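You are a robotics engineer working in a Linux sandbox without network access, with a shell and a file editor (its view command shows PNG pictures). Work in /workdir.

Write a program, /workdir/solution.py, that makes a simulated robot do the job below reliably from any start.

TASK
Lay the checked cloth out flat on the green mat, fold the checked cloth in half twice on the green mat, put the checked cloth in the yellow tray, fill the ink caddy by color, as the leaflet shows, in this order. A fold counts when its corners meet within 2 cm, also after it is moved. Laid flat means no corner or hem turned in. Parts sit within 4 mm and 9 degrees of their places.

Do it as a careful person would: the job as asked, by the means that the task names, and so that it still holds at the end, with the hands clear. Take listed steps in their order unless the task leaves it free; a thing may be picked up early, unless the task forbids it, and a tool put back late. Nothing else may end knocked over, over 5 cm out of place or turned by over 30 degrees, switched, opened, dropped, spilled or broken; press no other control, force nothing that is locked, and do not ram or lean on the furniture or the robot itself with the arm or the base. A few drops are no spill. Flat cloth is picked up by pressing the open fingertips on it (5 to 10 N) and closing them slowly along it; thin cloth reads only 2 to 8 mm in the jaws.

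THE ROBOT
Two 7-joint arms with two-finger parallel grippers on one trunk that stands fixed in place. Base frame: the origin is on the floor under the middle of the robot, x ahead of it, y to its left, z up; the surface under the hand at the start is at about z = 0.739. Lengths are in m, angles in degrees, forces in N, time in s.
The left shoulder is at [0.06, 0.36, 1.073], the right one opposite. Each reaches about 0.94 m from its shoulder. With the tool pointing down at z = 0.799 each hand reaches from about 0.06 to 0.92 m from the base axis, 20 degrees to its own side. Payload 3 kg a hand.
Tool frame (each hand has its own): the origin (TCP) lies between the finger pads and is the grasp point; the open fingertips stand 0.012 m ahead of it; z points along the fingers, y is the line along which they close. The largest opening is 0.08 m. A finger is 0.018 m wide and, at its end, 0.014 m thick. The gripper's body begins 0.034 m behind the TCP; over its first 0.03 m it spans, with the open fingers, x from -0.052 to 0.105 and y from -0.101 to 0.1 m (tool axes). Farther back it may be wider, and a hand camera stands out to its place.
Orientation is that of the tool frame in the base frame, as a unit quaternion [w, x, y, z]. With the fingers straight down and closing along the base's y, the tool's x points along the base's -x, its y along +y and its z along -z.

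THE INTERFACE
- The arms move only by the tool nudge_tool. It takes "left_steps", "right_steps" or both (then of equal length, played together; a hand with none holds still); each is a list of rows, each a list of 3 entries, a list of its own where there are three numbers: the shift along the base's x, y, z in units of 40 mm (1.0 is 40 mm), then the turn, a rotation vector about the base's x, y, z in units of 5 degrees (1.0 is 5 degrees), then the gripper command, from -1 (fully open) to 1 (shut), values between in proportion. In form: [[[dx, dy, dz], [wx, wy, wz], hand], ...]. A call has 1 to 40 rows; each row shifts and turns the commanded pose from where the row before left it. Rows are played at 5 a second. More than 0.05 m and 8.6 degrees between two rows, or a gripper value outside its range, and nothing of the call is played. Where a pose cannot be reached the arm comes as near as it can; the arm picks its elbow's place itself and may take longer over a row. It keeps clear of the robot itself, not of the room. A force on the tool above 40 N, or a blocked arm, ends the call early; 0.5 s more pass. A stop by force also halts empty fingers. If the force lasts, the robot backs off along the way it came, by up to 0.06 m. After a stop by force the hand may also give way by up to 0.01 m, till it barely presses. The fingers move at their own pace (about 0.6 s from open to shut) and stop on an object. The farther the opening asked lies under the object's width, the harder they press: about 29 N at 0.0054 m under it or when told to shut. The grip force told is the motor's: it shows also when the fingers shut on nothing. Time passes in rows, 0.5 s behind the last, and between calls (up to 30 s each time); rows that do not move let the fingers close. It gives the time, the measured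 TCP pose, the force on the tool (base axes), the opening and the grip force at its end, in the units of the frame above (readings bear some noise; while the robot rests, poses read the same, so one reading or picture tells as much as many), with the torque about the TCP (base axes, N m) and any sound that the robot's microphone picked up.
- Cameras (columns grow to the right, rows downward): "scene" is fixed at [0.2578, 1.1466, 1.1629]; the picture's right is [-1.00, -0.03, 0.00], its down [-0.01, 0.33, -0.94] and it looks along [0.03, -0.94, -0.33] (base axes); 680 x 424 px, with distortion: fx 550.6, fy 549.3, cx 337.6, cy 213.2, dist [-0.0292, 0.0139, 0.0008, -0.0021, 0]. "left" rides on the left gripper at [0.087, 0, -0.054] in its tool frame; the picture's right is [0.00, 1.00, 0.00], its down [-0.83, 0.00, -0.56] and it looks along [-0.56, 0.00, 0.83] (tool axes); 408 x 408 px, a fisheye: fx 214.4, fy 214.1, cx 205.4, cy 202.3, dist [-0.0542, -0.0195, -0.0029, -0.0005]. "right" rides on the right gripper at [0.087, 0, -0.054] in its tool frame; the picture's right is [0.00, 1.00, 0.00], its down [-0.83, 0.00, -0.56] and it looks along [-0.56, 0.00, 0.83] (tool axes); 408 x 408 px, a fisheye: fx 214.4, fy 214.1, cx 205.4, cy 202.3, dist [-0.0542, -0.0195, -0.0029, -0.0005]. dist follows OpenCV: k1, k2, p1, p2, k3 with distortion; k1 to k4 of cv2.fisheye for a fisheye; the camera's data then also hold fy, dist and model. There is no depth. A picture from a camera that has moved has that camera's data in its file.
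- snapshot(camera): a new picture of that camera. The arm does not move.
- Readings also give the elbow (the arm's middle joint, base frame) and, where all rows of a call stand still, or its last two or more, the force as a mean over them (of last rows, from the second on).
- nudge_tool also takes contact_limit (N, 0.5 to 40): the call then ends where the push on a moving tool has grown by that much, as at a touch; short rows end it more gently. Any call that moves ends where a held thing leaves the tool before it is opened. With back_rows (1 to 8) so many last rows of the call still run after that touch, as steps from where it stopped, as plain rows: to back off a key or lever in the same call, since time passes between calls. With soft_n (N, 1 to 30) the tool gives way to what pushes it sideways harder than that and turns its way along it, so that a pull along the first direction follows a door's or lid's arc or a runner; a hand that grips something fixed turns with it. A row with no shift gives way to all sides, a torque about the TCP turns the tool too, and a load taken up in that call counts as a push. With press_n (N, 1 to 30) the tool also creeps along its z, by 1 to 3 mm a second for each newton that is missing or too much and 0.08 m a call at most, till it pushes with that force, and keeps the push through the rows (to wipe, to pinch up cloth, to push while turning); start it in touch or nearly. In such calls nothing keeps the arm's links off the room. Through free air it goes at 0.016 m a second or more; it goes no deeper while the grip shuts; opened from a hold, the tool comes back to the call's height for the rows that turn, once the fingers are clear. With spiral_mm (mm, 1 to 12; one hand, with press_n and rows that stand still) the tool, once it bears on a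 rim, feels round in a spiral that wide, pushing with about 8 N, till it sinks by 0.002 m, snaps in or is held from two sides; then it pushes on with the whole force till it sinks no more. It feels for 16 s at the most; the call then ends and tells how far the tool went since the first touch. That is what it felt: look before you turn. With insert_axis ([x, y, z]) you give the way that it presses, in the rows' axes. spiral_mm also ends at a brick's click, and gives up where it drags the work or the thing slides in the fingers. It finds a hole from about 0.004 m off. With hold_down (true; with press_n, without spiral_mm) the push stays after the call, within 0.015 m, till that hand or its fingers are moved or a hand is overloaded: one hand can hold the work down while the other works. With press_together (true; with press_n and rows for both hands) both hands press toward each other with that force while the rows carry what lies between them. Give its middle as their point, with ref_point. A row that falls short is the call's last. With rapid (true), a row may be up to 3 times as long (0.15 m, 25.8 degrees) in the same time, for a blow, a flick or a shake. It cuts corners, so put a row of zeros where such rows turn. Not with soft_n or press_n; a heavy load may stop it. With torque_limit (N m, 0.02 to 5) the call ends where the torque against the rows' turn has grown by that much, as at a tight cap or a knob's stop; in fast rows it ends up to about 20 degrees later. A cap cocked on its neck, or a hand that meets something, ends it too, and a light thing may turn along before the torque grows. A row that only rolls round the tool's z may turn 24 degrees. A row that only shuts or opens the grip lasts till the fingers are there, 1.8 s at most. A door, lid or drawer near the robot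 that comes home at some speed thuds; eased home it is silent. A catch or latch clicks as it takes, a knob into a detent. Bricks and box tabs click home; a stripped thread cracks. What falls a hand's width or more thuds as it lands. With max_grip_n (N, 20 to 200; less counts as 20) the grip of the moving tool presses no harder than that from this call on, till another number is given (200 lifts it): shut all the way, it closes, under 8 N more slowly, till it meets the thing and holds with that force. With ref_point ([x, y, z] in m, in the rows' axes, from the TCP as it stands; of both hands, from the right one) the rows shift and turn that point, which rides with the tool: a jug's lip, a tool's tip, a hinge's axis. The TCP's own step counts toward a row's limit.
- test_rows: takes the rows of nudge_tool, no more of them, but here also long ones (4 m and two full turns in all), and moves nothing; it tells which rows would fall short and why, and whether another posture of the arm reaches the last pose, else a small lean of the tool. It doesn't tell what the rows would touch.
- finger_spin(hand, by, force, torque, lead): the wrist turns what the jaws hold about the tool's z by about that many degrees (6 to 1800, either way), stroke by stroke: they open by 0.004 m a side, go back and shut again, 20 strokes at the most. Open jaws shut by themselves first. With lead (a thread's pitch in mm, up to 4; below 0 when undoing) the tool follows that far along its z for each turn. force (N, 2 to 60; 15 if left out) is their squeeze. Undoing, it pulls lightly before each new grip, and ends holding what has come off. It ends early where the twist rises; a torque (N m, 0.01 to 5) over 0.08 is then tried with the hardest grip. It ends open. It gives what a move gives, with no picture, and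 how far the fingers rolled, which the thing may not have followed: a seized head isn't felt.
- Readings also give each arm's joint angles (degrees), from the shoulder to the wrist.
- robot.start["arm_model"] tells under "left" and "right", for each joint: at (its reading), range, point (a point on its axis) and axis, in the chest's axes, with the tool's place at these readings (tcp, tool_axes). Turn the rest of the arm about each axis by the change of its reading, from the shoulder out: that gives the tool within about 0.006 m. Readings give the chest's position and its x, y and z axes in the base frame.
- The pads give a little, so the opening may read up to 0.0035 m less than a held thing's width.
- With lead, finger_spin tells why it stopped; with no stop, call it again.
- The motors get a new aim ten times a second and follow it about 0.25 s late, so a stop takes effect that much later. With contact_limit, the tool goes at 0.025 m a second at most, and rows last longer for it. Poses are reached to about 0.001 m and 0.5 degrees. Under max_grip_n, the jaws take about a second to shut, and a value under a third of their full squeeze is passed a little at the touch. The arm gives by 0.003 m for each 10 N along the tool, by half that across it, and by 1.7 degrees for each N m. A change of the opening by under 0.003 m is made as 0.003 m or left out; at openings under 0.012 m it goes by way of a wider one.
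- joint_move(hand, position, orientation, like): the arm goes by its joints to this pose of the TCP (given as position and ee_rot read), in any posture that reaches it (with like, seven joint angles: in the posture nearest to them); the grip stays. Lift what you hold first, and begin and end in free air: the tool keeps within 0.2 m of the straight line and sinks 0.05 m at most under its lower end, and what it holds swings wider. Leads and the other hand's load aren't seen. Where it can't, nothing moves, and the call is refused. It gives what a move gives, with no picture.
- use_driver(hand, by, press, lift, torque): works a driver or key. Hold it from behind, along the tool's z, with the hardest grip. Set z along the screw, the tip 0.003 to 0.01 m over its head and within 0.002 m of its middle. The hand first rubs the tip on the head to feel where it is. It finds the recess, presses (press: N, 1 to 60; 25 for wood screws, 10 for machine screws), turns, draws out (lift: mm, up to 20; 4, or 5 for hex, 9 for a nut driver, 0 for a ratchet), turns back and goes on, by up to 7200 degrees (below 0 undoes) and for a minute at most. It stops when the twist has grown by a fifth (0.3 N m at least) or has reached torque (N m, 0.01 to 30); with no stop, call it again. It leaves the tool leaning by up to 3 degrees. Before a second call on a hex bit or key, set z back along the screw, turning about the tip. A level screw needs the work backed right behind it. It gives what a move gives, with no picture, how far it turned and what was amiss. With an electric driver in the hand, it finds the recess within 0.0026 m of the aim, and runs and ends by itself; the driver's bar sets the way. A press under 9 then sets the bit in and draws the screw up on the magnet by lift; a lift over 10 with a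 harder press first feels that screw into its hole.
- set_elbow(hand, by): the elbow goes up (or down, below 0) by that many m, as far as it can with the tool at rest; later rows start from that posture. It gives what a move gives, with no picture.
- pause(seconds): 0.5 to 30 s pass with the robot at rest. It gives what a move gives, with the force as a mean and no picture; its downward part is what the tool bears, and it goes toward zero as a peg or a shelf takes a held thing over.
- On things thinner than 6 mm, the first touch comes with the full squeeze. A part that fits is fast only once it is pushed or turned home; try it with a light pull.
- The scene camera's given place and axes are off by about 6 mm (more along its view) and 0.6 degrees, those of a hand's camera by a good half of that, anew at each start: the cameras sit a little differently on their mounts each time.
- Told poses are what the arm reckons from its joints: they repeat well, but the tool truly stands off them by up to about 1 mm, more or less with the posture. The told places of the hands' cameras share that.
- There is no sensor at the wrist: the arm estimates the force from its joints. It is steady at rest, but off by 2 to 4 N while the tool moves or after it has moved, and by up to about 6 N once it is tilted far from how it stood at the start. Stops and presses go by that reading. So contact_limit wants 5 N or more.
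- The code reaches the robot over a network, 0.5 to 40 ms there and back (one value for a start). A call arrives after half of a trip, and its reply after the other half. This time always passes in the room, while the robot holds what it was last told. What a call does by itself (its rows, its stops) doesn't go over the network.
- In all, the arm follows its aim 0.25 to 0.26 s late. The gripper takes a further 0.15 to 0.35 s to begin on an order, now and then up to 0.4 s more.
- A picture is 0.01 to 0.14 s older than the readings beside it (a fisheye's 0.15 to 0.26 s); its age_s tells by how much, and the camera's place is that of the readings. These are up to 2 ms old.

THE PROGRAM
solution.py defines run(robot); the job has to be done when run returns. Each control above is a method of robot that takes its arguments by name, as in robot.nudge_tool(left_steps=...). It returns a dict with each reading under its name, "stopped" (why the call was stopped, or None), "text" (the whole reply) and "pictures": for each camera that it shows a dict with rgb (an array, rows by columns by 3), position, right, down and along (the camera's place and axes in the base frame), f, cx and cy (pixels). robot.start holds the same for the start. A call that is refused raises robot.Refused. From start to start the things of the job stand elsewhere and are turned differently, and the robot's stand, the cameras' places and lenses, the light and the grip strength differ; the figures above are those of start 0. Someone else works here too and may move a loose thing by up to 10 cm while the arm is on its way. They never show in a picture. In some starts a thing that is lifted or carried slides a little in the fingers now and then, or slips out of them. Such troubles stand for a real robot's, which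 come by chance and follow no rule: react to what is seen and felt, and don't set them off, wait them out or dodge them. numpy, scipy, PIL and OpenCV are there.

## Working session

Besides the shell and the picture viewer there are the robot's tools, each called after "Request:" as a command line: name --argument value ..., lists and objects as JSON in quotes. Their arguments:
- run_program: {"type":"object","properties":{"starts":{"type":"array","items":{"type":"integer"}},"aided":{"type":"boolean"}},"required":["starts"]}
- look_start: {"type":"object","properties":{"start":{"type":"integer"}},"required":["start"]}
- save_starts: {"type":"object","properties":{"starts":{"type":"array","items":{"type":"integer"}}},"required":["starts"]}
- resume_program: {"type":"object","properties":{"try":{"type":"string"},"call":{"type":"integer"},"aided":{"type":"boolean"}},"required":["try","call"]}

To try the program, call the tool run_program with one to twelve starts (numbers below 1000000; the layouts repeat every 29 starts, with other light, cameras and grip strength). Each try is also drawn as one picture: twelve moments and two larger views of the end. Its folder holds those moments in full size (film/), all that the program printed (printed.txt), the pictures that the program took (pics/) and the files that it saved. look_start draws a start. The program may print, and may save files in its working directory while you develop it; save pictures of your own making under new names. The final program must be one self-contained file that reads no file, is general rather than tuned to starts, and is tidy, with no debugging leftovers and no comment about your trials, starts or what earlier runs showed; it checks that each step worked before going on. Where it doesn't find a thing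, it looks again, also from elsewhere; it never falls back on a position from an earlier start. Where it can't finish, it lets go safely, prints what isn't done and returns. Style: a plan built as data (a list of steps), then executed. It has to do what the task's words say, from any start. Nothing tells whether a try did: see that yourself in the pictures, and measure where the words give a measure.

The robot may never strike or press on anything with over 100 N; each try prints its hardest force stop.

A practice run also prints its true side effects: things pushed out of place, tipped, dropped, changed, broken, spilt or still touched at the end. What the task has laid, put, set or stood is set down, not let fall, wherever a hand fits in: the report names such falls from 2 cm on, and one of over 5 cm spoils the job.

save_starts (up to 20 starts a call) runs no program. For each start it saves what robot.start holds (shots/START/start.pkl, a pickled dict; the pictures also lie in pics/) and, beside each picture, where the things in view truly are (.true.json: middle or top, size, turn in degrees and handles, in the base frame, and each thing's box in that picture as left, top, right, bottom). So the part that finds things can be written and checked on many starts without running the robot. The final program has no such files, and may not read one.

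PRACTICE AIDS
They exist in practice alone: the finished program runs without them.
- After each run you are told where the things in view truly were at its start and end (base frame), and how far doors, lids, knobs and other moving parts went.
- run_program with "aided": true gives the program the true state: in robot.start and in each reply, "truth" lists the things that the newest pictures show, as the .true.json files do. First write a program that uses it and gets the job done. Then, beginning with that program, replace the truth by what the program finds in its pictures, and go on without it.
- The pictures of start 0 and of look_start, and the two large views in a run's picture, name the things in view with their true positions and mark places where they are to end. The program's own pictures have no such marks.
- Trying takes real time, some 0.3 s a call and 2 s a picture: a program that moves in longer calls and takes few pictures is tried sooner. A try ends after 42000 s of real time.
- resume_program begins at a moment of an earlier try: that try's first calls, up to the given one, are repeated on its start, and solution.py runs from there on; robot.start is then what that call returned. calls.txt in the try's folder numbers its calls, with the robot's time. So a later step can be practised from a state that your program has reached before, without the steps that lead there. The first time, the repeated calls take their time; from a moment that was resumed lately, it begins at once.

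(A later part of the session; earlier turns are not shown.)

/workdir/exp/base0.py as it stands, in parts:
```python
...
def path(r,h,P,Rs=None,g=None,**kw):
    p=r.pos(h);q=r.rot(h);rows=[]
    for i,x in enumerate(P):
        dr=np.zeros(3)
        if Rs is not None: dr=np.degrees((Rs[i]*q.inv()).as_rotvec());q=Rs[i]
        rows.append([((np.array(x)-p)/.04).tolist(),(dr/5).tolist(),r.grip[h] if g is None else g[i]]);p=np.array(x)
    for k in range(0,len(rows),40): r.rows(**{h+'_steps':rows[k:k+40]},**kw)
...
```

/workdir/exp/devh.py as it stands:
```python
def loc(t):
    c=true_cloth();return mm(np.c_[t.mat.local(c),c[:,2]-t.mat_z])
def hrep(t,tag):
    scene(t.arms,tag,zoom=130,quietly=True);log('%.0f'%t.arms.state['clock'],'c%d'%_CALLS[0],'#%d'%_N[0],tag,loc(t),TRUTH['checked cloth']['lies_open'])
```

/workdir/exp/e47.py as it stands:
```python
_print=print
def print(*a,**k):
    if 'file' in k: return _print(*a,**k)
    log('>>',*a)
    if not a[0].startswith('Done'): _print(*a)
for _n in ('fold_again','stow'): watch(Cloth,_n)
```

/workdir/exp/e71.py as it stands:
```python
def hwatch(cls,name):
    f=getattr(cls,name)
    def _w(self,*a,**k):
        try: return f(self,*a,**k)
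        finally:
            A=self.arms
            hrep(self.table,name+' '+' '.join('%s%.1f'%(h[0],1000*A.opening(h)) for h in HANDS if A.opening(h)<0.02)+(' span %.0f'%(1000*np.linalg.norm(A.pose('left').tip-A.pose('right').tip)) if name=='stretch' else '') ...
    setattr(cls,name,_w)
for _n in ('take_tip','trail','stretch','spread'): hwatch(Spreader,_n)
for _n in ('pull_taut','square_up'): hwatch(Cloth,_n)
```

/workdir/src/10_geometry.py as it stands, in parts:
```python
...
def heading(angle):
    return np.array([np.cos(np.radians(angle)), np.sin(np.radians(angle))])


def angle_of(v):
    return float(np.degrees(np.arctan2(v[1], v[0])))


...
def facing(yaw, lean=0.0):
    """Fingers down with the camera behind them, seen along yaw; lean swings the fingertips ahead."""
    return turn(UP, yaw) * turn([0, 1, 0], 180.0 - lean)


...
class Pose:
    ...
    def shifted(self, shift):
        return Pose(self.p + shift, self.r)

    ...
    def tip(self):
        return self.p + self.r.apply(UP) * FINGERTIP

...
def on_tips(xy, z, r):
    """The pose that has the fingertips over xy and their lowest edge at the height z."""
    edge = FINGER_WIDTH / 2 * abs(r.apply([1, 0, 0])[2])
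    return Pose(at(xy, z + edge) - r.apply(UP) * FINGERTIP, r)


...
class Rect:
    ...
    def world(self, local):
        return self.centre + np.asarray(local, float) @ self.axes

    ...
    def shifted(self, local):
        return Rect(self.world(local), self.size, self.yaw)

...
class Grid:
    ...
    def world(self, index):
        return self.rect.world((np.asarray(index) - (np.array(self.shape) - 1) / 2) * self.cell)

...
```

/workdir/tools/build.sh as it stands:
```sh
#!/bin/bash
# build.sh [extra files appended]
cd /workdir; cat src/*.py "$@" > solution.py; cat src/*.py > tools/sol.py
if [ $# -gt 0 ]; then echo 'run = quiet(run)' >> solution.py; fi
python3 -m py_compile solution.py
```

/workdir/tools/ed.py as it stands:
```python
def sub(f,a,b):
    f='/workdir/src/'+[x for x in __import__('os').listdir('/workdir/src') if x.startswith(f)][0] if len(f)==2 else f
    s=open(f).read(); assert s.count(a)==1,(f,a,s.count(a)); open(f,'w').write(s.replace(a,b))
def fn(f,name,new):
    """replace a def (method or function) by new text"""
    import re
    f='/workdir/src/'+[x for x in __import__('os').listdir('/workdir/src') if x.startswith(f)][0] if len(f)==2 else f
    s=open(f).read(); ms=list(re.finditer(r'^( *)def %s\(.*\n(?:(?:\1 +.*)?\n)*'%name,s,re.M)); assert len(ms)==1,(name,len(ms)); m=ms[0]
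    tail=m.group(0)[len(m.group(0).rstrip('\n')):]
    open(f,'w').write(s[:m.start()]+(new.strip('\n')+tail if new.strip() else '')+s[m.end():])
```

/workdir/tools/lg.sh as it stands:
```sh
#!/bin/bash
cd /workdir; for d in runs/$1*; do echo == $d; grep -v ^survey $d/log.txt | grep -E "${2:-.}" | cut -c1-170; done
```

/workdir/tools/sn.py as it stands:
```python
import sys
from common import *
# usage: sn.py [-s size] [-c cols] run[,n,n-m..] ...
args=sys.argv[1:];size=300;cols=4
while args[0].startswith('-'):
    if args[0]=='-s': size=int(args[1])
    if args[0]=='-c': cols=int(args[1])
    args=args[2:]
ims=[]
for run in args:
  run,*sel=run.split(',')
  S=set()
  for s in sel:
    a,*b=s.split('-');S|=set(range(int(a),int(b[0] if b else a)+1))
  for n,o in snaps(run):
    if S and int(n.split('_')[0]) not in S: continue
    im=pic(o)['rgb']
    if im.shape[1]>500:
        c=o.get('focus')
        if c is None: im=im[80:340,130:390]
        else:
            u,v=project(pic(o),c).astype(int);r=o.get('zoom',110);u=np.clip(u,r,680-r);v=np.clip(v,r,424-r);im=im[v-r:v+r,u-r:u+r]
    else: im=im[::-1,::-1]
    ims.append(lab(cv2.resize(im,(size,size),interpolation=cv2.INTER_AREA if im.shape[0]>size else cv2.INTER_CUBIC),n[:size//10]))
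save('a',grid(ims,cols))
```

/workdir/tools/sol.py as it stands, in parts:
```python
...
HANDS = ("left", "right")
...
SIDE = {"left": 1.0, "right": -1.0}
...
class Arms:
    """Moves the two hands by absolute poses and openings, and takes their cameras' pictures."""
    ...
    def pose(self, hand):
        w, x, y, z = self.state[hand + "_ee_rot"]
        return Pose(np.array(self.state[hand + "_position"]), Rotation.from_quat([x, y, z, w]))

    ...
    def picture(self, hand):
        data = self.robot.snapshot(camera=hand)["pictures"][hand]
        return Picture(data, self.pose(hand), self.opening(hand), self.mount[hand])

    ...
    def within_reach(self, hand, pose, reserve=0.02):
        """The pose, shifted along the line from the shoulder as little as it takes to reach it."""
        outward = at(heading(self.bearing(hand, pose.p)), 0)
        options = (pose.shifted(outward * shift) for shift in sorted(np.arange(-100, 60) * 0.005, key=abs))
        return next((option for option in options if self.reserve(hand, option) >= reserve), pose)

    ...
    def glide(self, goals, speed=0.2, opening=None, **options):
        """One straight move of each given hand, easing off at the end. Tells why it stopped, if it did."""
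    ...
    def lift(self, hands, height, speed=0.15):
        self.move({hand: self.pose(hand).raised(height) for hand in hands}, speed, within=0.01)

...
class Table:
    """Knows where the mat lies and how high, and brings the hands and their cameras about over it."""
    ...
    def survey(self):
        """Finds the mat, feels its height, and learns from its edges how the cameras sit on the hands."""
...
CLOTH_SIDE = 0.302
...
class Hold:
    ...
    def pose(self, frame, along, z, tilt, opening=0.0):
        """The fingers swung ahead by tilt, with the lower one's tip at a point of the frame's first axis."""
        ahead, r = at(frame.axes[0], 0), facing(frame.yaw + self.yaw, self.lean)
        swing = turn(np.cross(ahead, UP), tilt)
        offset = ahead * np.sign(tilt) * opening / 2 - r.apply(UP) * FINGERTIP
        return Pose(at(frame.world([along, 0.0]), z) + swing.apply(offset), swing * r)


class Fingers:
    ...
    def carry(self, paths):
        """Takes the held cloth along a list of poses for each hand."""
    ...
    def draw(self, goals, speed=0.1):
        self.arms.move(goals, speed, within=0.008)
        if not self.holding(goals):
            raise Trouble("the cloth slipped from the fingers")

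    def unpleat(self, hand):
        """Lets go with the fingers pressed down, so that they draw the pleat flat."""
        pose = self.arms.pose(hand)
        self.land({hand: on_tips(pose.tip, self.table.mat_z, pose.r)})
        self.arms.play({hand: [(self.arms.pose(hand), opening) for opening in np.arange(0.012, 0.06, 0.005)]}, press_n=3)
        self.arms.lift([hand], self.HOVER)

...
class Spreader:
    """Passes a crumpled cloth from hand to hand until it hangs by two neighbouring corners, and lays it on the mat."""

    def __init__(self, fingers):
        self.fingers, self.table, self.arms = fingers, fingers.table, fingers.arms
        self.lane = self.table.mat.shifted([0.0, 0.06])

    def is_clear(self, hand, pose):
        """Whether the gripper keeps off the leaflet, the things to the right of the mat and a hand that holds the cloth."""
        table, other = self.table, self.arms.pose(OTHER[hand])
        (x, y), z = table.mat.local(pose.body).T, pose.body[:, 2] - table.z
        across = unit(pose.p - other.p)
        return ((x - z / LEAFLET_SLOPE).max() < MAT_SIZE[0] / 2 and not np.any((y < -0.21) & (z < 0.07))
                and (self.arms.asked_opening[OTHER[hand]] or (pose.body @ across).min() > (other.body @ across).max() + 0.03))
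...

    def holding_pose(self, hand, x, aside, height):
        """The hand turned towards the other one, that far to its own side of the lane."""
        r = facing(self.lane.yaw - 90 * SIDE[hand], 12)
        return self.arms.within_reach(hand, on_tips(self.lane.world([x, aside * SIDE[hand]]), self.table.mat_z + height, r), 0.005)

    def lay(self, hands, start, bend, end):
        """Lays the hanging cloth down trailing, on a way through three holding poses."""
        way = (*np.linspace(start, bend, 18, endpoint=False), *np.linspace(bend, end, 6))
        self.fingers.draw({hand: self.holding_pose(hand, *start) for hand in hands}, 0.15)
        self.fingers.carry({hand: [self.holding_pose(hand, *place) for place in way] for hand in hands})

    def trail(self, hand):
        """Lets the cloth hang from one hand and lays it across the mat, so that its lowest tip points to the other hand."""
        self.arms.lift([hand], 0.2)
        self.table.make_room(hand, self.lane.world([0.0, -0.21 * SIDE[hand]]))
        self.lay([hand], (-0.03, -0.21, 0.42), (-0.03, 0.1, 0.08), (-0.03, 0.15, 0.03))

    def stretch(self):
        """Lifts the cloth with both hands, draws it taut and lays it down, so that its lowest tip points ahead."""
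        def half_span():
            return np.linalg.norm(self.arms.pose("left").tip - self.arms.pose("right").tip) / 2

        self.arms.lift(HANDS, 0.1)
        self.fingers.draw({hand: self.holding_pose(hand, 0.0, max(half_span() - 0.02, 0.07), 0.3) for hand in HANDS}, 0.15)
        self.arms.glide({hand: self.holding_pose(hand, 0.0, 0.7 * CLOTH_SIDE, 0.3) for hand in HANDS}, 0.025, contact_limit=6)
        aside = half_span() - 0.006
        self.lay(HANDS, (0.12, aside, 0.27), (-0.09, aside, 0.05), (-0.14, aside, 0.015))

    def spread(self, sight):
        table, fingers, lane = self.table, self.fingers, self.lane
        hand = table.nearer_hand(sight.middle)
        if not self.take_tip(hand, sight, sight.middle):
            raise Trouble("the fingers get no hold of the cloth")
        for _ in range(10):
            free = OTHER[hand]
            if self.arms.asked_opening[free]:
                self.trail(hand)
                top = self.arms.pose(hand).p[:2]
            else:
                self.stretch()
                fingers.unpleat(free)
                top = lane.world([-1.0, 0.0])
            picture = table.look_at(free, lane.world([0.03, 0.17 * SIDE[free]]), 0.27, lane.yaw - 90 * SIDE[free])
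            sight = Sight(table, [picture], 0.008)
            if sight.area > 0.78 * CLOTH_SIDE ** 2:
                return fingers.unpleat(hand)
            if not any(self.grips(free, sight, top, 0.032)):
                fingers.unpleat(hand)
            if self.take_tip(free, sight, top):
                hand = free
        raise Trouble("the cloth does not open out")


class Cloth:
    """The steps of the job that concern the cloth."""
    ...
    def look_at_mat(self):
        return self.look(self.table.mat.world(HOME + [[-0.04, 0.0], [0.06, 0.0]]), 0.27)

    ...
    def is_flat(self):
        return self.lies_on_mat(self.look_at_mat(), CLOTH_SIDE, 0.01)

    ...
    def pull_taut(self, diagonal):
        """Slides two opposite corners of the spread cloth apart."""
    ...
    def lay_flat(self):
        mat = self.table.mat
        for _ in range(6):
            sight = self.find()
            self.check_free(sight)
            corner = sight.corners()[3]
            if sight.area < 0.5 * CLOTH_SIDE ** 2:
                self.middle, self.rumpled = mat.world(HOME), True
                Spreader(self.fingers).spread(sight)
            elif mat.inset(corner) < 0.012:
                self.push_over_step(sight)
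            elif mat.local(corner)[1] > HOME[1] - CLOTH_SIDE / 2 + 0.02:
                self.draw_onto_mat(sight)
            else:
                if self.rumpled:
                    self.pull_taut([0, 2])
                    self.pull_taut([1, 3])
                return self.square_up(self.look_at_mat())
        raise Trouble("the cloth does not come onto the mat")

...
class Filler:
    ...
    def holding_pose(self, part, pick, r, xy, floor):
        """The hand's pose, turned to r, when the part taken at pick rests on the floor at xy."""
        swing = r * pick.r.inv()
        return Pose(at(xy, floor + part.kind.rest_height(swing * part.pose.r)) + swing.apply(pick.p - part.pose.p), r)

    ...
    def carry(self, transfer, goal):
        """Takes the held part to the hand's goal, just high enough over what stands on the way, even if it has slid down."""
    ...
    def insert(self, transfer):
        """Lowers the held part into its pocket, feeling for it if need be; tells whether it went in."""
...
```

View /workdir/v/a.png

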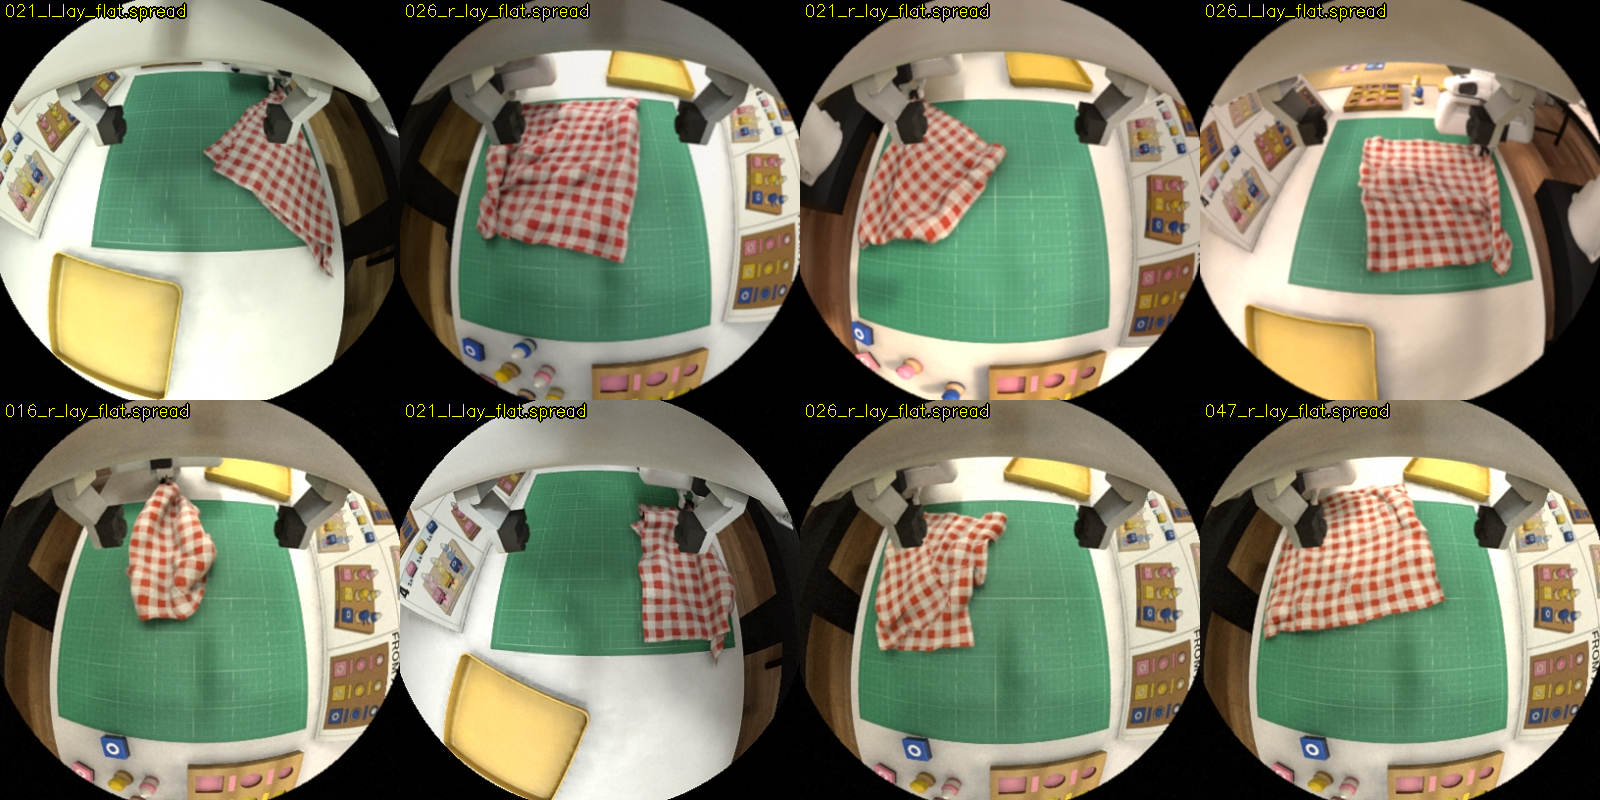

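```bash
cd /workdir && python3 - <<'EOF'
import sys; sys.path.insert(0,'tools')
from ed import *
fn('63','holding_pose','''    def holding_pose(self, hand, x, aside, height, yaw=90):
        """The hand that far to its own side of the lane, turned by yaw towards the other one."""
        r = facing(self.lane.yaw - yaw * SIDE[hand], 12)
        return self.arms.within_reach(hand, on_tips(self.lane.world([x, aside * SIDE[hand]]), self.table.mat_z + height, r), 0.005)
''')
sub('63','''        aside = half_span() - 0.006
        self.lay(HANDS, (0.12, aside, 0.27), (-0.09, aside, 0.05), (-0.14, aside, 0.015))''','''        aside = half_span() - 0.004
        yaw = 45 if aside > 0.098 else 90
        self.lay(HANDS, (0.12, aside, 0.27, yaw), (-0.09, aside, 0.05, yaw), (-0.13, aside, 0.015, yaw))''')
sub('63','0.78 * CLOTH','0.58 * CLOTH')
EOF
cat > exp/e82.py <<'EOF'
def run(robot):
    a=Arms(robot);t=Table(a);t.survey();c=Cloth(t);m=t.mat;f=c.fingers;s=Spreader(f)
    s.stretch();[a.picture(h) for h in HANDS]
    for h in HANDS: f.unpleat(h)
    c.look_at_mat()
    c.pull_taut([0,2]);c.pull_taut([1,3]);c.look_at_mat()
EOF
tools/build.sh exp/dev.py exp/devh.py exp/e71.py exp/e82.py
```

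```text
(no output)
```

Request:
resume_program --try "141_start15" --call 79 --aided true

```text
start 15: the program ran to its end; ended at 234 s after 63 calls; force stops 0; side effects: none; picture: runs/142_start15/film.png
truly, at the start (base frame, m): checked cloth middle [0.547, 0.201, 0.765], its own corners [[0.527, 0.331, 0.75], [0.519, 0.13, 0.749], [0.642, 0.208, 0.747], [0.578, 0.262, 0.747]], 26% lying open; green mat top [0.688, -0.1, 0.749], turned -86.0 degrees; yellow tray top [0.824, 0.239, 0.751], turned -95.0 degrees; pink ink cube middle [0.557, -0.442, 0.757], turned 174.0 degrees; pink dauber middle [0.677, -0.5, 0.773], turned -111.0 degrees; pink ink refill middle [0.663, -0.362, 0.777], turned -86.0 degrees; yellow ink cube middle [0.575, -0.513, 0.757], turned -66.0 degrees; yellow dauber middle [0.609, -0.378, 0.773], turned -64.0 degrees; yellow ink refill middle [0.675, -0.407, 0.777], turned -60.0 degrees; blue ink cube middle [0.546, -0.364, 0.757], turned -92.0 degrees; blue dauber middle [0.627, -0.434, 0.773], turned -62.0 degrees; blue ink refill middle [0.638, -0.322, 0.777], turned -125.0 degrees; yellow tray middle [0.824, 0.239, 0.761], turned -95.0 degrees
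truly, at the end (base frame, m): checked cloth middle [0.706, -0.089, 0.754], its own corners [[0.86, 0.012, 0.749], [0.786, -0.252, 0.754], [0.539, -0.19, 0.764], [0.711, 0.013, 0.751]], 61% lying open; green mat top [0.688, -0.1, 0.749], turned -86.0 degrees; yellow tray top [0.825, 0.248, 0.751], turned -97.0 degrees; pink ink cube middle [0.557, -0.442, 0.757], turned 174.0 degrees; pink dauber middle [0.677, -0.5, 0.773], turned -111.0 degrees; pink ink refill middle [0.663, -0.362, 0.777], turned -86.0 degrees; yellow ink cube middle [0.575, -0.513, 0.757], turned -66.0 degrees; yellow dauber middle [0.609, -0.378, 0.773], turned -64.0 degrees; yellow ink refill middle [0.675, -0.407, 0.777], turned -60.0 degrees; blue ink cube middle [0.546, -0.364, 0.757], turned -92.0 degrees; blue dauber middle [0.627, -0.434, 0.773], turned -62.0 degrees; blue ink refill middle [0.638, -0.322, 0.777], turned -125.0 degrees; ink caddy leaflet middle [1.036, -0.1, 0.879], turned -99.0 degrees; folded blue baby t-shirt middle [0.645, 0.493, 0.775]; yellow tray middle [0.825, 0.248, 0.761], turned -97.0 degrees; folded blue baby t-shirt middle [0.64, 0.486, 0.756]
```

Request:
resume_program --try "141_start20" --call 80 --aided true

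```text
start 20: the program ran to its end; ended at 250 s after 69 calls; force stops 0; side effects: none; picture: runs/143_start20/film.png
truly, at the start (base frame, m): checked cloth middle [0.365, -0.148, 0.772], its own corners [[0.359, -0.089, 0.749], [0.354, -0.134, 0.746], [0.391, -0.185, 0.747], [0.411, -0.096, 0.746]], 22% lying open; green mat top [0.472, -0.456, 0.747], turned -86.0 degrees; yellow tray top [0.594, -0.098, 0.749], turned -84.0 degrees; pink ink cube middle [0.314, -0.757, 0.756], turned 128.0 degrees; pink dauber middle [0.401, -0.723, 0.771], turned -113.0 degrees; pink ink refill middle [0.326, -0.813, 0.775], turned 95.0 degrees; yellow ink cube middle [0.376, -0.866, 0.756], turned -80.0 degrees; yellow dauber middle [0.467, -0.869, 0.771], turned 129.0 degrees; yellow ink refill middle [0.474, -0.804, 0.775], turned 166.0 degrees; blue ink cube middle [0.314, -0.697, 0.756], turned 89.0 degrees; blue dauber middle [0.461, -0.751, 0.771], turned -101.0 degrees; blue ink refill middle [0.33, -0.9, 0.775], turned 113.0 degrees; folded blue baby t-shirt middle [0.429, 0.137, 0.774]; folded blue baby t-shirt middle [0.424, 0.13, 0.755]; oak ink caddy middle [0.589, -0.774, 0.756], turned -86.0 degrees; ink caddy leaflet middle [0.809, -0.489, 0.878], turned -95.0 degrees
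truly, at the end (base frame, m): checked cloth middle [0.372, -0.396, 0.752], its own corners [[0.567, -0.465, 0.748], [0.364, -0.534, 0.769], [0.283, -0.292, 0.75], [0.438, -0.235, 0.747]], 69% lying open; green mat top [0.472, -0.456, 0.747], turned -86.0 degrees; yellow tray top [0.594, -0.098, 0.749], turned -84.0 degrees; pink ink cube middle [0.314, -0.757, 0.756], turned 128.0 degrees; pink dauber middle [0.401, -0.723, 0.771], turned -113.0 degrees; pink ink refill middle [0.326, -0.813, 0.775], turned 95.0 degrees; yellow ink cube middle [0.376, -0.866, 0.756], turned -80.0 degrees; yellow dauber middle [0.467, -0.869, 0.771], turned 129.0 degrees; yellow ink refill middle [0.474, -0.804, 0.775], turned 166.0 degrees; blue ink cube middle [0.314, -0.697, 0.756], turned 89.0 degrees; blue dauber middle [0.461, -0.751, 0.771], turned -101.0 degrees; blue ink refill middle [0.33, -0.9, 0.775], turned 113.0 degrees; ink caddy leaflet middle [0.809, -0.489, 0.878], turned -95.0 degrees; folded blue baby t-shirt middle [0.429, 0.137, 0.774]; folded blue baby t-shirt middle [0.424, 0.13, 0.755]; yellow tray middle [0.594, -0.098, 0.759], turned -84.0 degrees
```

```bash
cd /workdir && tools/lg.sh 14[23] | cut -c1-150; ls runs/142*; cd tools; python3 sn.py -s 400 -c 4 142_start15,2,6,12,16 143_start20,3,6,12,16
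```

```text
== runs/142_start15
162 c6 #1 stretch l1.8 r2.6 span 221 [[71,178,2],[27,-113,8],[-146,-65,36],[-148,188,25]] 0.61
168 c13 #4 unpleat 2.6 sides [204, 294, 181, 256] top 41 0.61
174 c18 #5 unpleat sides [208, 294, 166, 263] top 42 0.62
   sight [6, 7] at [-46,48] size [211,268] yaw -12.5 area 0.64 gaps [8,4,6,6]
   sight [8, 9] at [-46,48] size [215,268] yaw -12.4 area 0.64 gaps [8,4,5,6]
200 c38 #10 slide 3.5 4.0 sides [107, 290, 246, 266] top 38 0.51
200 c39 #11 pull_taut l3.5 r4.0 [[87,198,7],[77,-92,7],[-168,-73,20],[4,130,4]] 0.51
   sight [12, 13] at [-7,60] size [209,271] yaw -9.2 area 0.50 gaps [3,111,1,3]
224 c55 #14 slide 3.5 4.3 sides [149, 274, 254, 266] top 34 0.61
224 c56 #15 pull_taut l3.5 r4.3 [[177,102,2],[87,-157,7],[-156,-79,17],[29,113,4]] 0.61
   sight [16, 17] at [32,14] size [214,275] yaw -22.0 area 0.60 gaps [4,73,1,4]
== runs/143_start20
159 c6 #1 stretch l2.6 r2.6 span 217 [[103,-67,2],[-133,-68,47],[-145,184,25],[38,198,3]] 0.66
166 c13 #4 unpleat 2.6 sides [287, 241, 247, 182] top 47 0.66
174 c19 #5 unpleat sides [287, 226, 258, 181] top 55 0.67
   sight [6, 7] at [-37,53] size [222,271] yaw 8.9 area 0.64 gaps [32,3,7,5]
   sight [8, 9] at [-36,52] size [222,272] yaw 8.5 area 0.64 gaps [33,3,7,5]
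206 c42 #10 slide 4.0 3.3 sides [266, 211, 262, 164] top 30 0.63
206 c43 #11 pull_taut l4.0 r3.3 [[77,-58,2],[-122,-127,16],[-122,135,4],[27,204,2]] 0.63
   sight [12, 13] at [-62,42] size [216,267] yaw 13.8 area 0.61 gaps [1,55,16,2]
237 c61 #14 slide 4.0 4.0 sides [263, 215, 255, 165] top 29 0.69
237 c62 #15 pull_taut l4.0 r4.0 [[95,-15,2],[-112,-71,23],[-178,176,4],[-20,223,1]] 0.69
   sight [16, 17] at [-83,67] size [227,259] yaw 23.6 area 0.62 gaps [14,54,6,12]
calls.txt
film
film.png
log.txt
moves.txt
pics
printed.txt
snap001_s_stretch l1.8 r2.6 span 221.pkl
snap002_l_.pkl
snap003_r_.pkl
snap004_s_unpleat.pkl
snap005_s_unpleat.pkl
snap006_r_look_at_mat.look.pkl
snap007_r_look_at_mat.look.pkl
snap008_r_look_at_mat.look.pkl
snap009_r_look_at_mat.look.pkl
snap010_s_slide.pkl
snap011_s_pull_taut l3.5 r4.0.pkl
snap012_r_look_at_mat.look.pkl
snap013_r_look_at_mat.look.pkl
snap014_s_slide.pkl
snap015_s_pull_taut l3.5 r4.3.pkl
snap016_r_look_at_mat.look.pkl
snap017_r_look_at_mat.look.pkl
solution.py
```

View /workdir/v/a.png

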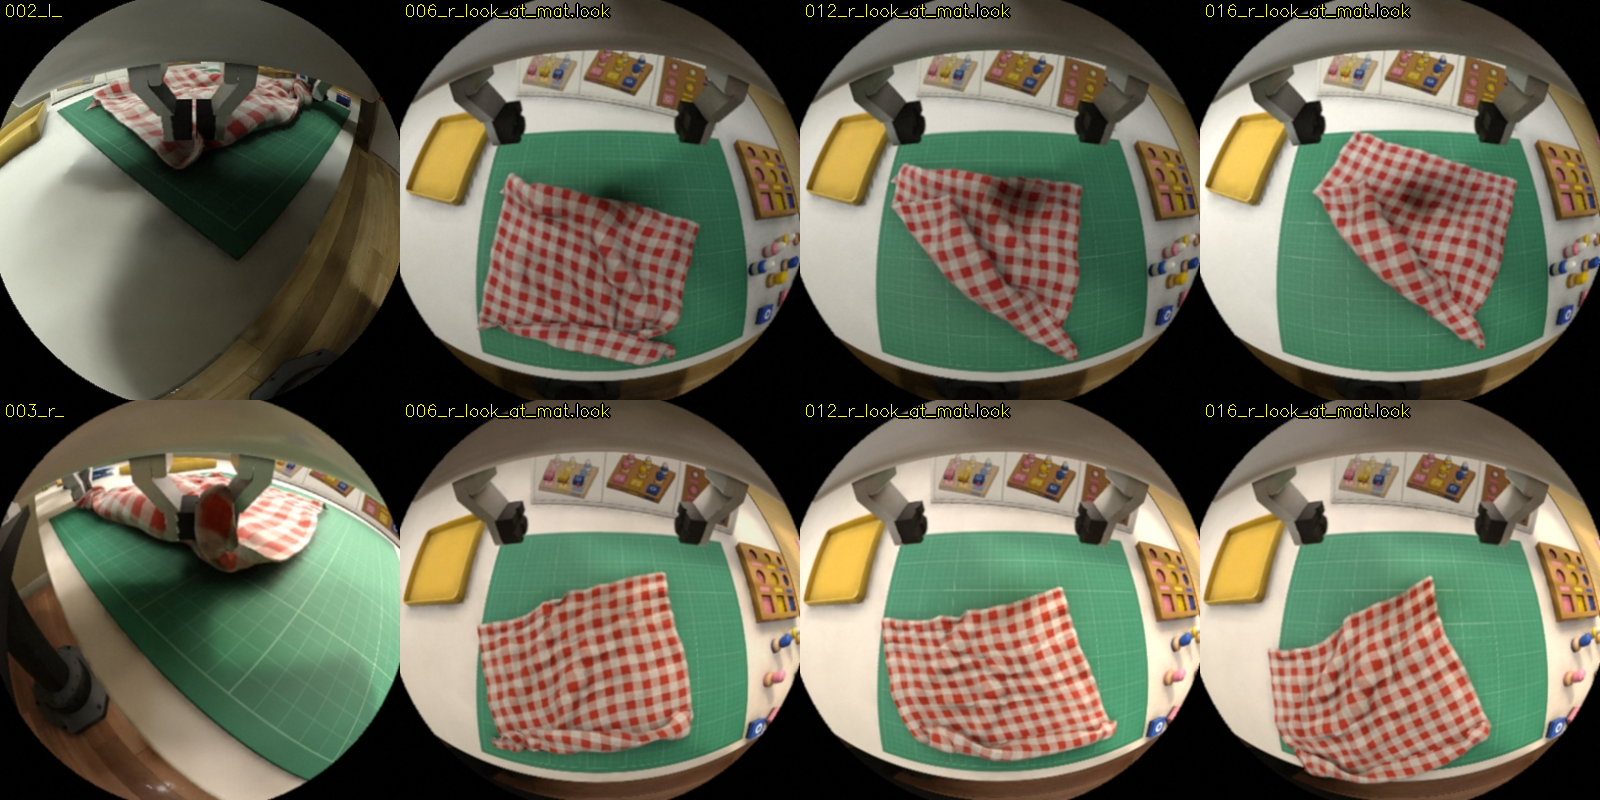

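```bash
cd /workdir && python3 - <<'EOF'
import sys; sys.path.insert(0,'tools')
from ed import *
sub('63','def stretch(self):','def stretch(self, ahead):')
sub('63','''        yaw = 45 if aside > 0.098 else 90
        self.lay(HANDS, (0.12, aside, 0.27, yaw), (-0.09, aside, 0.05, yaw), (-0.13, aside, 0.015, yaw))''','''        yaw = 90 - 45 * ahead * (aside > 0.098)
        self.lay(HANDS, (0.14 * ahead, aside, 0.27, yaw), (-0.07 * ahead, aside, 0.05, yaw), (-0.11 * ahead, min(aside, 0.14), 0.015, yaw))''')
sub('63','shifted([0.0, 0.06])','shifted([-0.03, 0.04])')
EOF
cat > exp/e82.py <<'EOF'
def run(robot):
    a=Arms(robot);t=Table(a);t.survey();c=Cloth(t);m=t.mat;f=c.fingers;s=Spreader(f)
    s.stretch(-1);[a.picture(h) for h in HANDS]
    for h in HANDS: f.unpleat(h)
    c.look_at_mat()
EOF
tools/build.sh exp/dev.py exp/devh.py exp/e71.py exp/e82.py
```

```text
(no output)
```

Request:
resume_program --try "141_start15" --call 79 --aided true

```text
start 15: the program ran to its end; ended at 196 s after 25 calls; force stops 0; side effects: none; picture: runs/144_start15/film.png
truly, at the start (base frame, m): checked cloth middle [0.547, 0.201, 0.765], its own corners [[0.527, 0.331, 0.75], [0.519, 0.13, 0.749], [0.642, 0.208, 0.747], [0.578, 0.262, 0.747]], 26% lying open; green mat top [0.688, -0.1, 0.749], turned -86.0 degrees; yellow tray top [0.824, 0.239, 0.751], turned -95.0 degrees; pink ink cube middle [0.557, -0.442, 0.757], turned 174.0 degrees; pink dauber middle [0.677, -0.5, 0.773], turned -111.0 degrees; pink ink refill middle [0.663, -0.362, 0.777], turned -86.0 degrees; yellow ink cube middle [0.575, -0.513, 0.757], turned -66.0 degrees; yellow dauber middle [0.609, -0.378, 0.773], turned -64.0 degrees; yellow ink refill middle [0.675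, -0.407, 0.777], turned -60.0 degrees; blue ink cube middle [0.546, -0.364, 0.757], turned -92.0 degrees; blue dauber middle [0.627, -0.434, 0.773], turned -62.0 degrees; blue ink refill middle [0.638, -0.322, 0.777], turned -125.0 degrees; yellow tray middle [0.824, 0.239, 0.761], turned -95.0 degrees
truly, at the end (base frame, m): checked cloth middle [0.657, -0.054, 0.753], its own corners [[0.495, 0.089, 0.767], [0.546, -0.198, 0.749], [0.798, -0.194, 0.759], [0.784, 0.084, 0.749]], 89% lying open; green mat top [0.688, -0.1, 0.749], turned -86.0 degrees; yellow tray top [0.824, 0.239, 0.751], turned -95.0 degrees; pink ink cube middle [0.557, -0.442, 0.757], turned 174.0 degrees; pink dauber middle [0.677, -0.5, 0.773], turned -111.0 degrees; pink ink refill middle [0.663, -0.362, 0.777], turned -86.0 degrees; yellow ink cube middle [0.575, -0.513, 0.757], turned -66.0 degrees; yellow dauber middle [0.609, -0.378, 0.773], turned -64.0 degrees; yellow ink refill middle [0.675, -0.407, 0.777], turned -60.0 degrees; blue ink cube middle [0.546, -0.364, 0.757], turned -92.0 degrees; blue dauber middle [0.627, -0.434, 0.773], turned -62.0 degrees; blue ink refill middle [0.638, -0.322, 0.777], turned -125.0 degrees; ink caddy leaflet middle [1.036, -0.1, 0.879], turned -99.0 degrees; yellow tray middle [0.824, 0.239, 0.761], turned -95.0 degrees; folded blue baby t-shirt middle [0.645, 0.493, 0.775]; folded blue baby t-shirt middle [0.64, 0.486, 0.756]
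```

Request:
resume_program --try "141_start20" --call 80 --aided true

```text
start 20: the program ran to its end; ended at 185 s after 25 calls; force stops 0; side effects: none; picture: runs/145_start20/film.png
truly, at the start (base frame, m): checked cloth middle [0.365, -0.148, 0.772], its own corners [[0.359, -0.089, 0.749], [0.354, -0.134, 0.746], [0.391, -0.185, 0.747], [0.411, -0.096, 0.746]], 22% lying open; green mat top [0.472, -0.456, 0.747], turned -86.0 degrees; yellow tray top [0.594, -0.098, 0.749], turned -84.0 degrees; pink ink cube middle [0.314, -0.757, 0.756], turned 128.0 degrees; pink dauber middle [0.401, -0.723, 0.771], turned -113.0 degrees; pink ink refill middle [0.326, -0.813, 0.775], turned 95.0 degrees; yellow ink cube middle [0.376, -0.866, 0.756], turned -80.0 degrees; yellow dauber middle [0.467, -0.869, 0.771], turned 129.0 degrees; yellow ink refill middle [0.474, -0.804, 0.775], turned 166.0 degrees; blue ink cube middle [0.314, -0.697, 0.756], turned 89.0 degrees; blue dauber middle [0.461, -0.751, 0.771], turned -101.0 degrees; blue ink refill middle [0.33, -0.9, 0.775], turned 113.0 degrees; folded blue baby t-shirt middle [0.429, 0.137, 0.774]; folded blue baby t-shirt middle [0.424, 0.13, 0.755]; oak ink caddy middle [0.589, -0.774, 0.756], turned -86.0 degrees; ink caddy leaflet middle [0.809, -0.489, 0.878], turned -95.0 degrees
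truly, at the end (base frame, m): checked cloth middle [0.448, -0.447, 0.751], its own corners [[0.399, -0.521, 0.748], [0.587, -0.553, 0.765], [0.563, -0.287, 0.748], [0.336, -0.341, 0.748]], 74% lying open; green mat top [0.472, -0.456, 0.747], turned -86.0 degrees; yellow tray top [0.594, -0.098, 0.749], turned -84.0 degrees; pink ink cube middle [0.314, -0.757, 0.756], turned 128.0 degrees; pink dauber middle [0.401, -0.723, 0.771], turned -113.0 degrees; pink ink refill middle [0.326, -0.813, 0.775], turned 95.0 degrees; yellow ink cube middle [0.376, -0.866, 0.756], turned -80.0 degrees; yellow dauber middle [0.467, -0.869, 0.771], turned 129.0 degrees; yellow ink refill middle [0.474, -0.804, 0.775], turned 166.0 degrees; blue ink cube middle [0.314, -0.697, 0.756], turned 89.0 degrees; blue dauber middle [0.461, -0.751, 0.771], turned -101.0 degrees; blue ink refill middle [0.33, -0.9, 0.775], turned 113.0 degrees; ink caddy leaflet middle [0.809, -0.489, 0.878], turned -95.0 degrees; folded blue baby t-shirt middle [0.429, 0.137, 0.774]; folded blue baby t-shirt middle [0.424, 0.13, 0.755]; yellow tray middle [0.594, -0.098, 0.759], turned -84.0 degrees
```

```bash
cd /workdir && tools/lg.sh 14[45] | cut -c1-150; cd tools; python3 sn.py -s 400 -c 3 144_start15,2,3,6 145_start20,2,3,6
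```

```text
== runs/144_start15
162 c6 #1 stretch l1.8 r2.6 span 223 [[-182,201,21],[-148,-88,2],[94,-87,35],[99,167,27]] 0.8
168 c13 #4 unpleat 2.6 sides [288, 291, 245, 268] top 40 0.84
183 c18 #5 unpleat sides [289, 292, 252, 278] top 23 0.89
   sight [6, 7] at [-30,47] size [284,289] yaw -1.7 area 0.89 gaps [10,8,25,3]
== runs/145_start20
159 c6 #1 stretch l2.6 r3.0 span 228 [[-77,-60,2],[100,-66,46],[82,180,23],[-128,124,2]] 0.66
165 c13 #4 unpleat 2.6 sides [190, 181, 231, 233] top 46 0.68
172 c18 #5 unpleat sides [190, 191, 267, 233] top 28 0.74
   sight [6, 7] at [-23,24] size [260,264] yaw -1.3 area 0.74 gaps [2,24,24,1]
```

View /workdir/v/a.png

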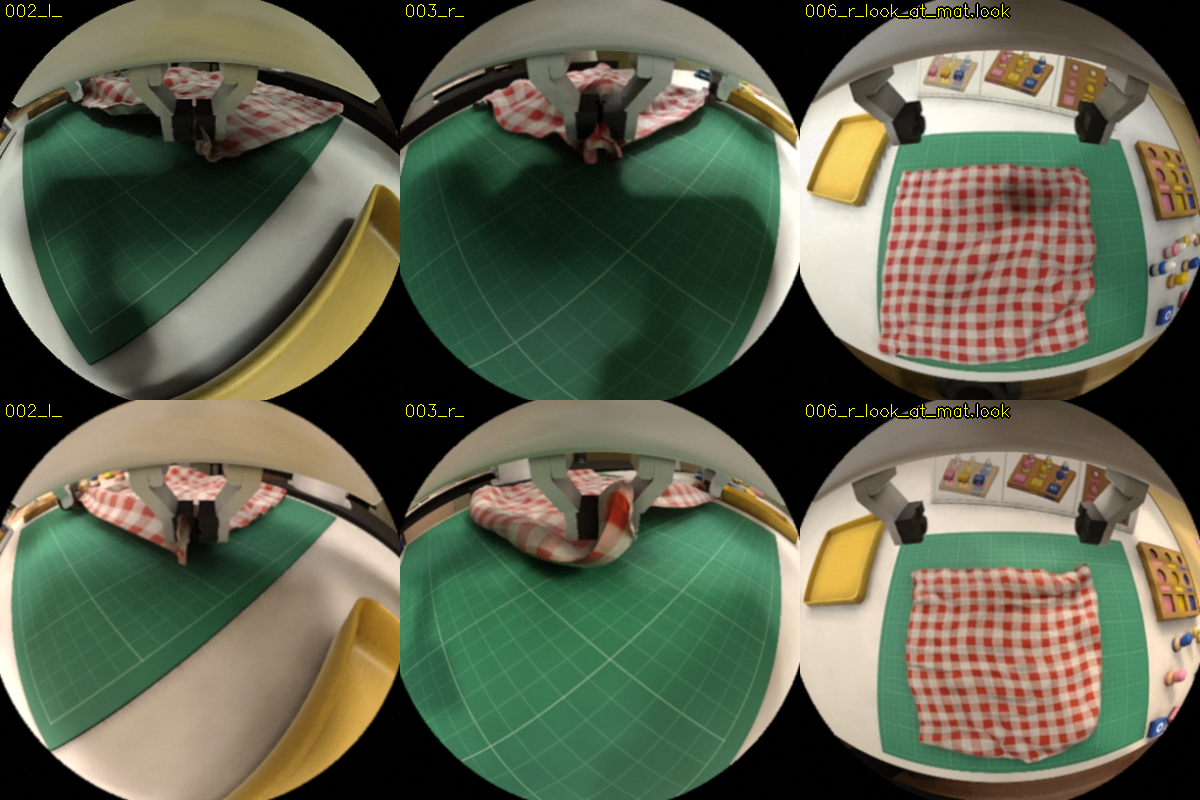

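```bash
cd /workdir && python3 - <<'EOF'
import sys; sys.path.insert(0,'tools')
from ed import *
fn('63','lay','''    def lay(self, hands, *places):
        """Lays the hanging cloth down trailing, on a way through the given holding poses."""
        way = np.vstack([np.linspace(last, place, 14)[1:] for last, place in zip(places, places[1:])])
        self.fingers.draw({hand: self.holding_pose(hand, *places[0]) for hand in hands}, 0.15)
        self.fingers.carry({hand: [self.holding_pose(hand, *place) for place in way] for hand in hands})
''')
fn('63','stretch','''    def stretch(self, middle):
        """Lifts the cloth with both hands, draws it taut and lays it down on the side of them where its middle was.

        Gives a point far off on the other side.
        """
        arms = self.arms
        left, right = (arms.pose(hand).tip[:2] for hand in HANDS)
        arms.lift(HANDS, 0.1)
        aside = max(np.linalg.norm(left - right) / 2 - 0.02, 0.07)
        self.fingers.draw({hand: self.holding_pose(hand, 0.0, aside, 0.3) for hand in HANDS}, 0.15)
        arms.glide({hand: self.holding_pose(hand, 0.0, 0.7 * CLOTH_SIDE, 0.3) for hand in HANDS}, 0.025, contact_limit=6)
        aside = np.linalg.norm(arms.pose("left").tip - arms.pose("right").tip) / 2 - 0.004
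        swing = 45 if aside > 0.098 else 0
        if aside < 0.14 and (middle - right) @ heading(angle_of(left - right) + 90) > 0:
            self.lay(HANDS, *[(x, aside, height, 90 + swing) for x, height in self.OVER_EDGE])
            return self.lane.world([1.0, 0.0])
        self.lay(HANDS, *[(x, min(aside, 0.14 + height), height, 90 - swing) for x, height in self.FROM_AFAR])
        return self.lane.world([-1.0, 0.0])
''')
sub('63','''lays it on the mat."""

''','''lays it on the mat."""
    OVER_EDGE = ((-0.21, 0.3), (-0.21, 0.1), (-0.07, 0.04), (0.11, 0.015))
    FROM_AFAR = ((0.14, 0.27), (-0.07, 0.05), (-0.11, 0.015))

''')
sub('63','''                self.stretch()
                fingers.unpleat(free)
                top = lane.world([-1.0, 0.0])
''','''                top = self.stretch(sight.middle)
                fingers.unpleat(free)
''')
sub('63','lane.world([0.03, 0.17 * SIDE[free]])','lane.world([0.0, 0.17 * SIDE[free]])')
sub('63','0.58 * CLOTH','0.72 * CLOTH')
sub('63','(-0.03, -0.21, 0.42), (-0.03, 0.1, 0.08), (-0.03, 0.15, 0.03)','(0.0, -0.21, 0.42), (0.0, 0.1, 0.08), (0.0, 0.14, 0.03)')
sub('66','if sight.area < 0.5 * CLOTH_SIDE ** 2:','if sight.area < (0.83 if self.rumpled else 0.5) * CLOTH_SIDE ** 2:')
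sub('66','self.look_at_mat(), CLOTH_SIDE, 0.01)','self.look_at_mat(), CLOTH_SIDE - 0.01 * self.rumpled, 0.01)')
EOF
tools/build.sh exp/dev.py exp/devh.py exp/devc.py exp/e47.py exp/e71.py exp/e61.py
```

```text
(no output)
```

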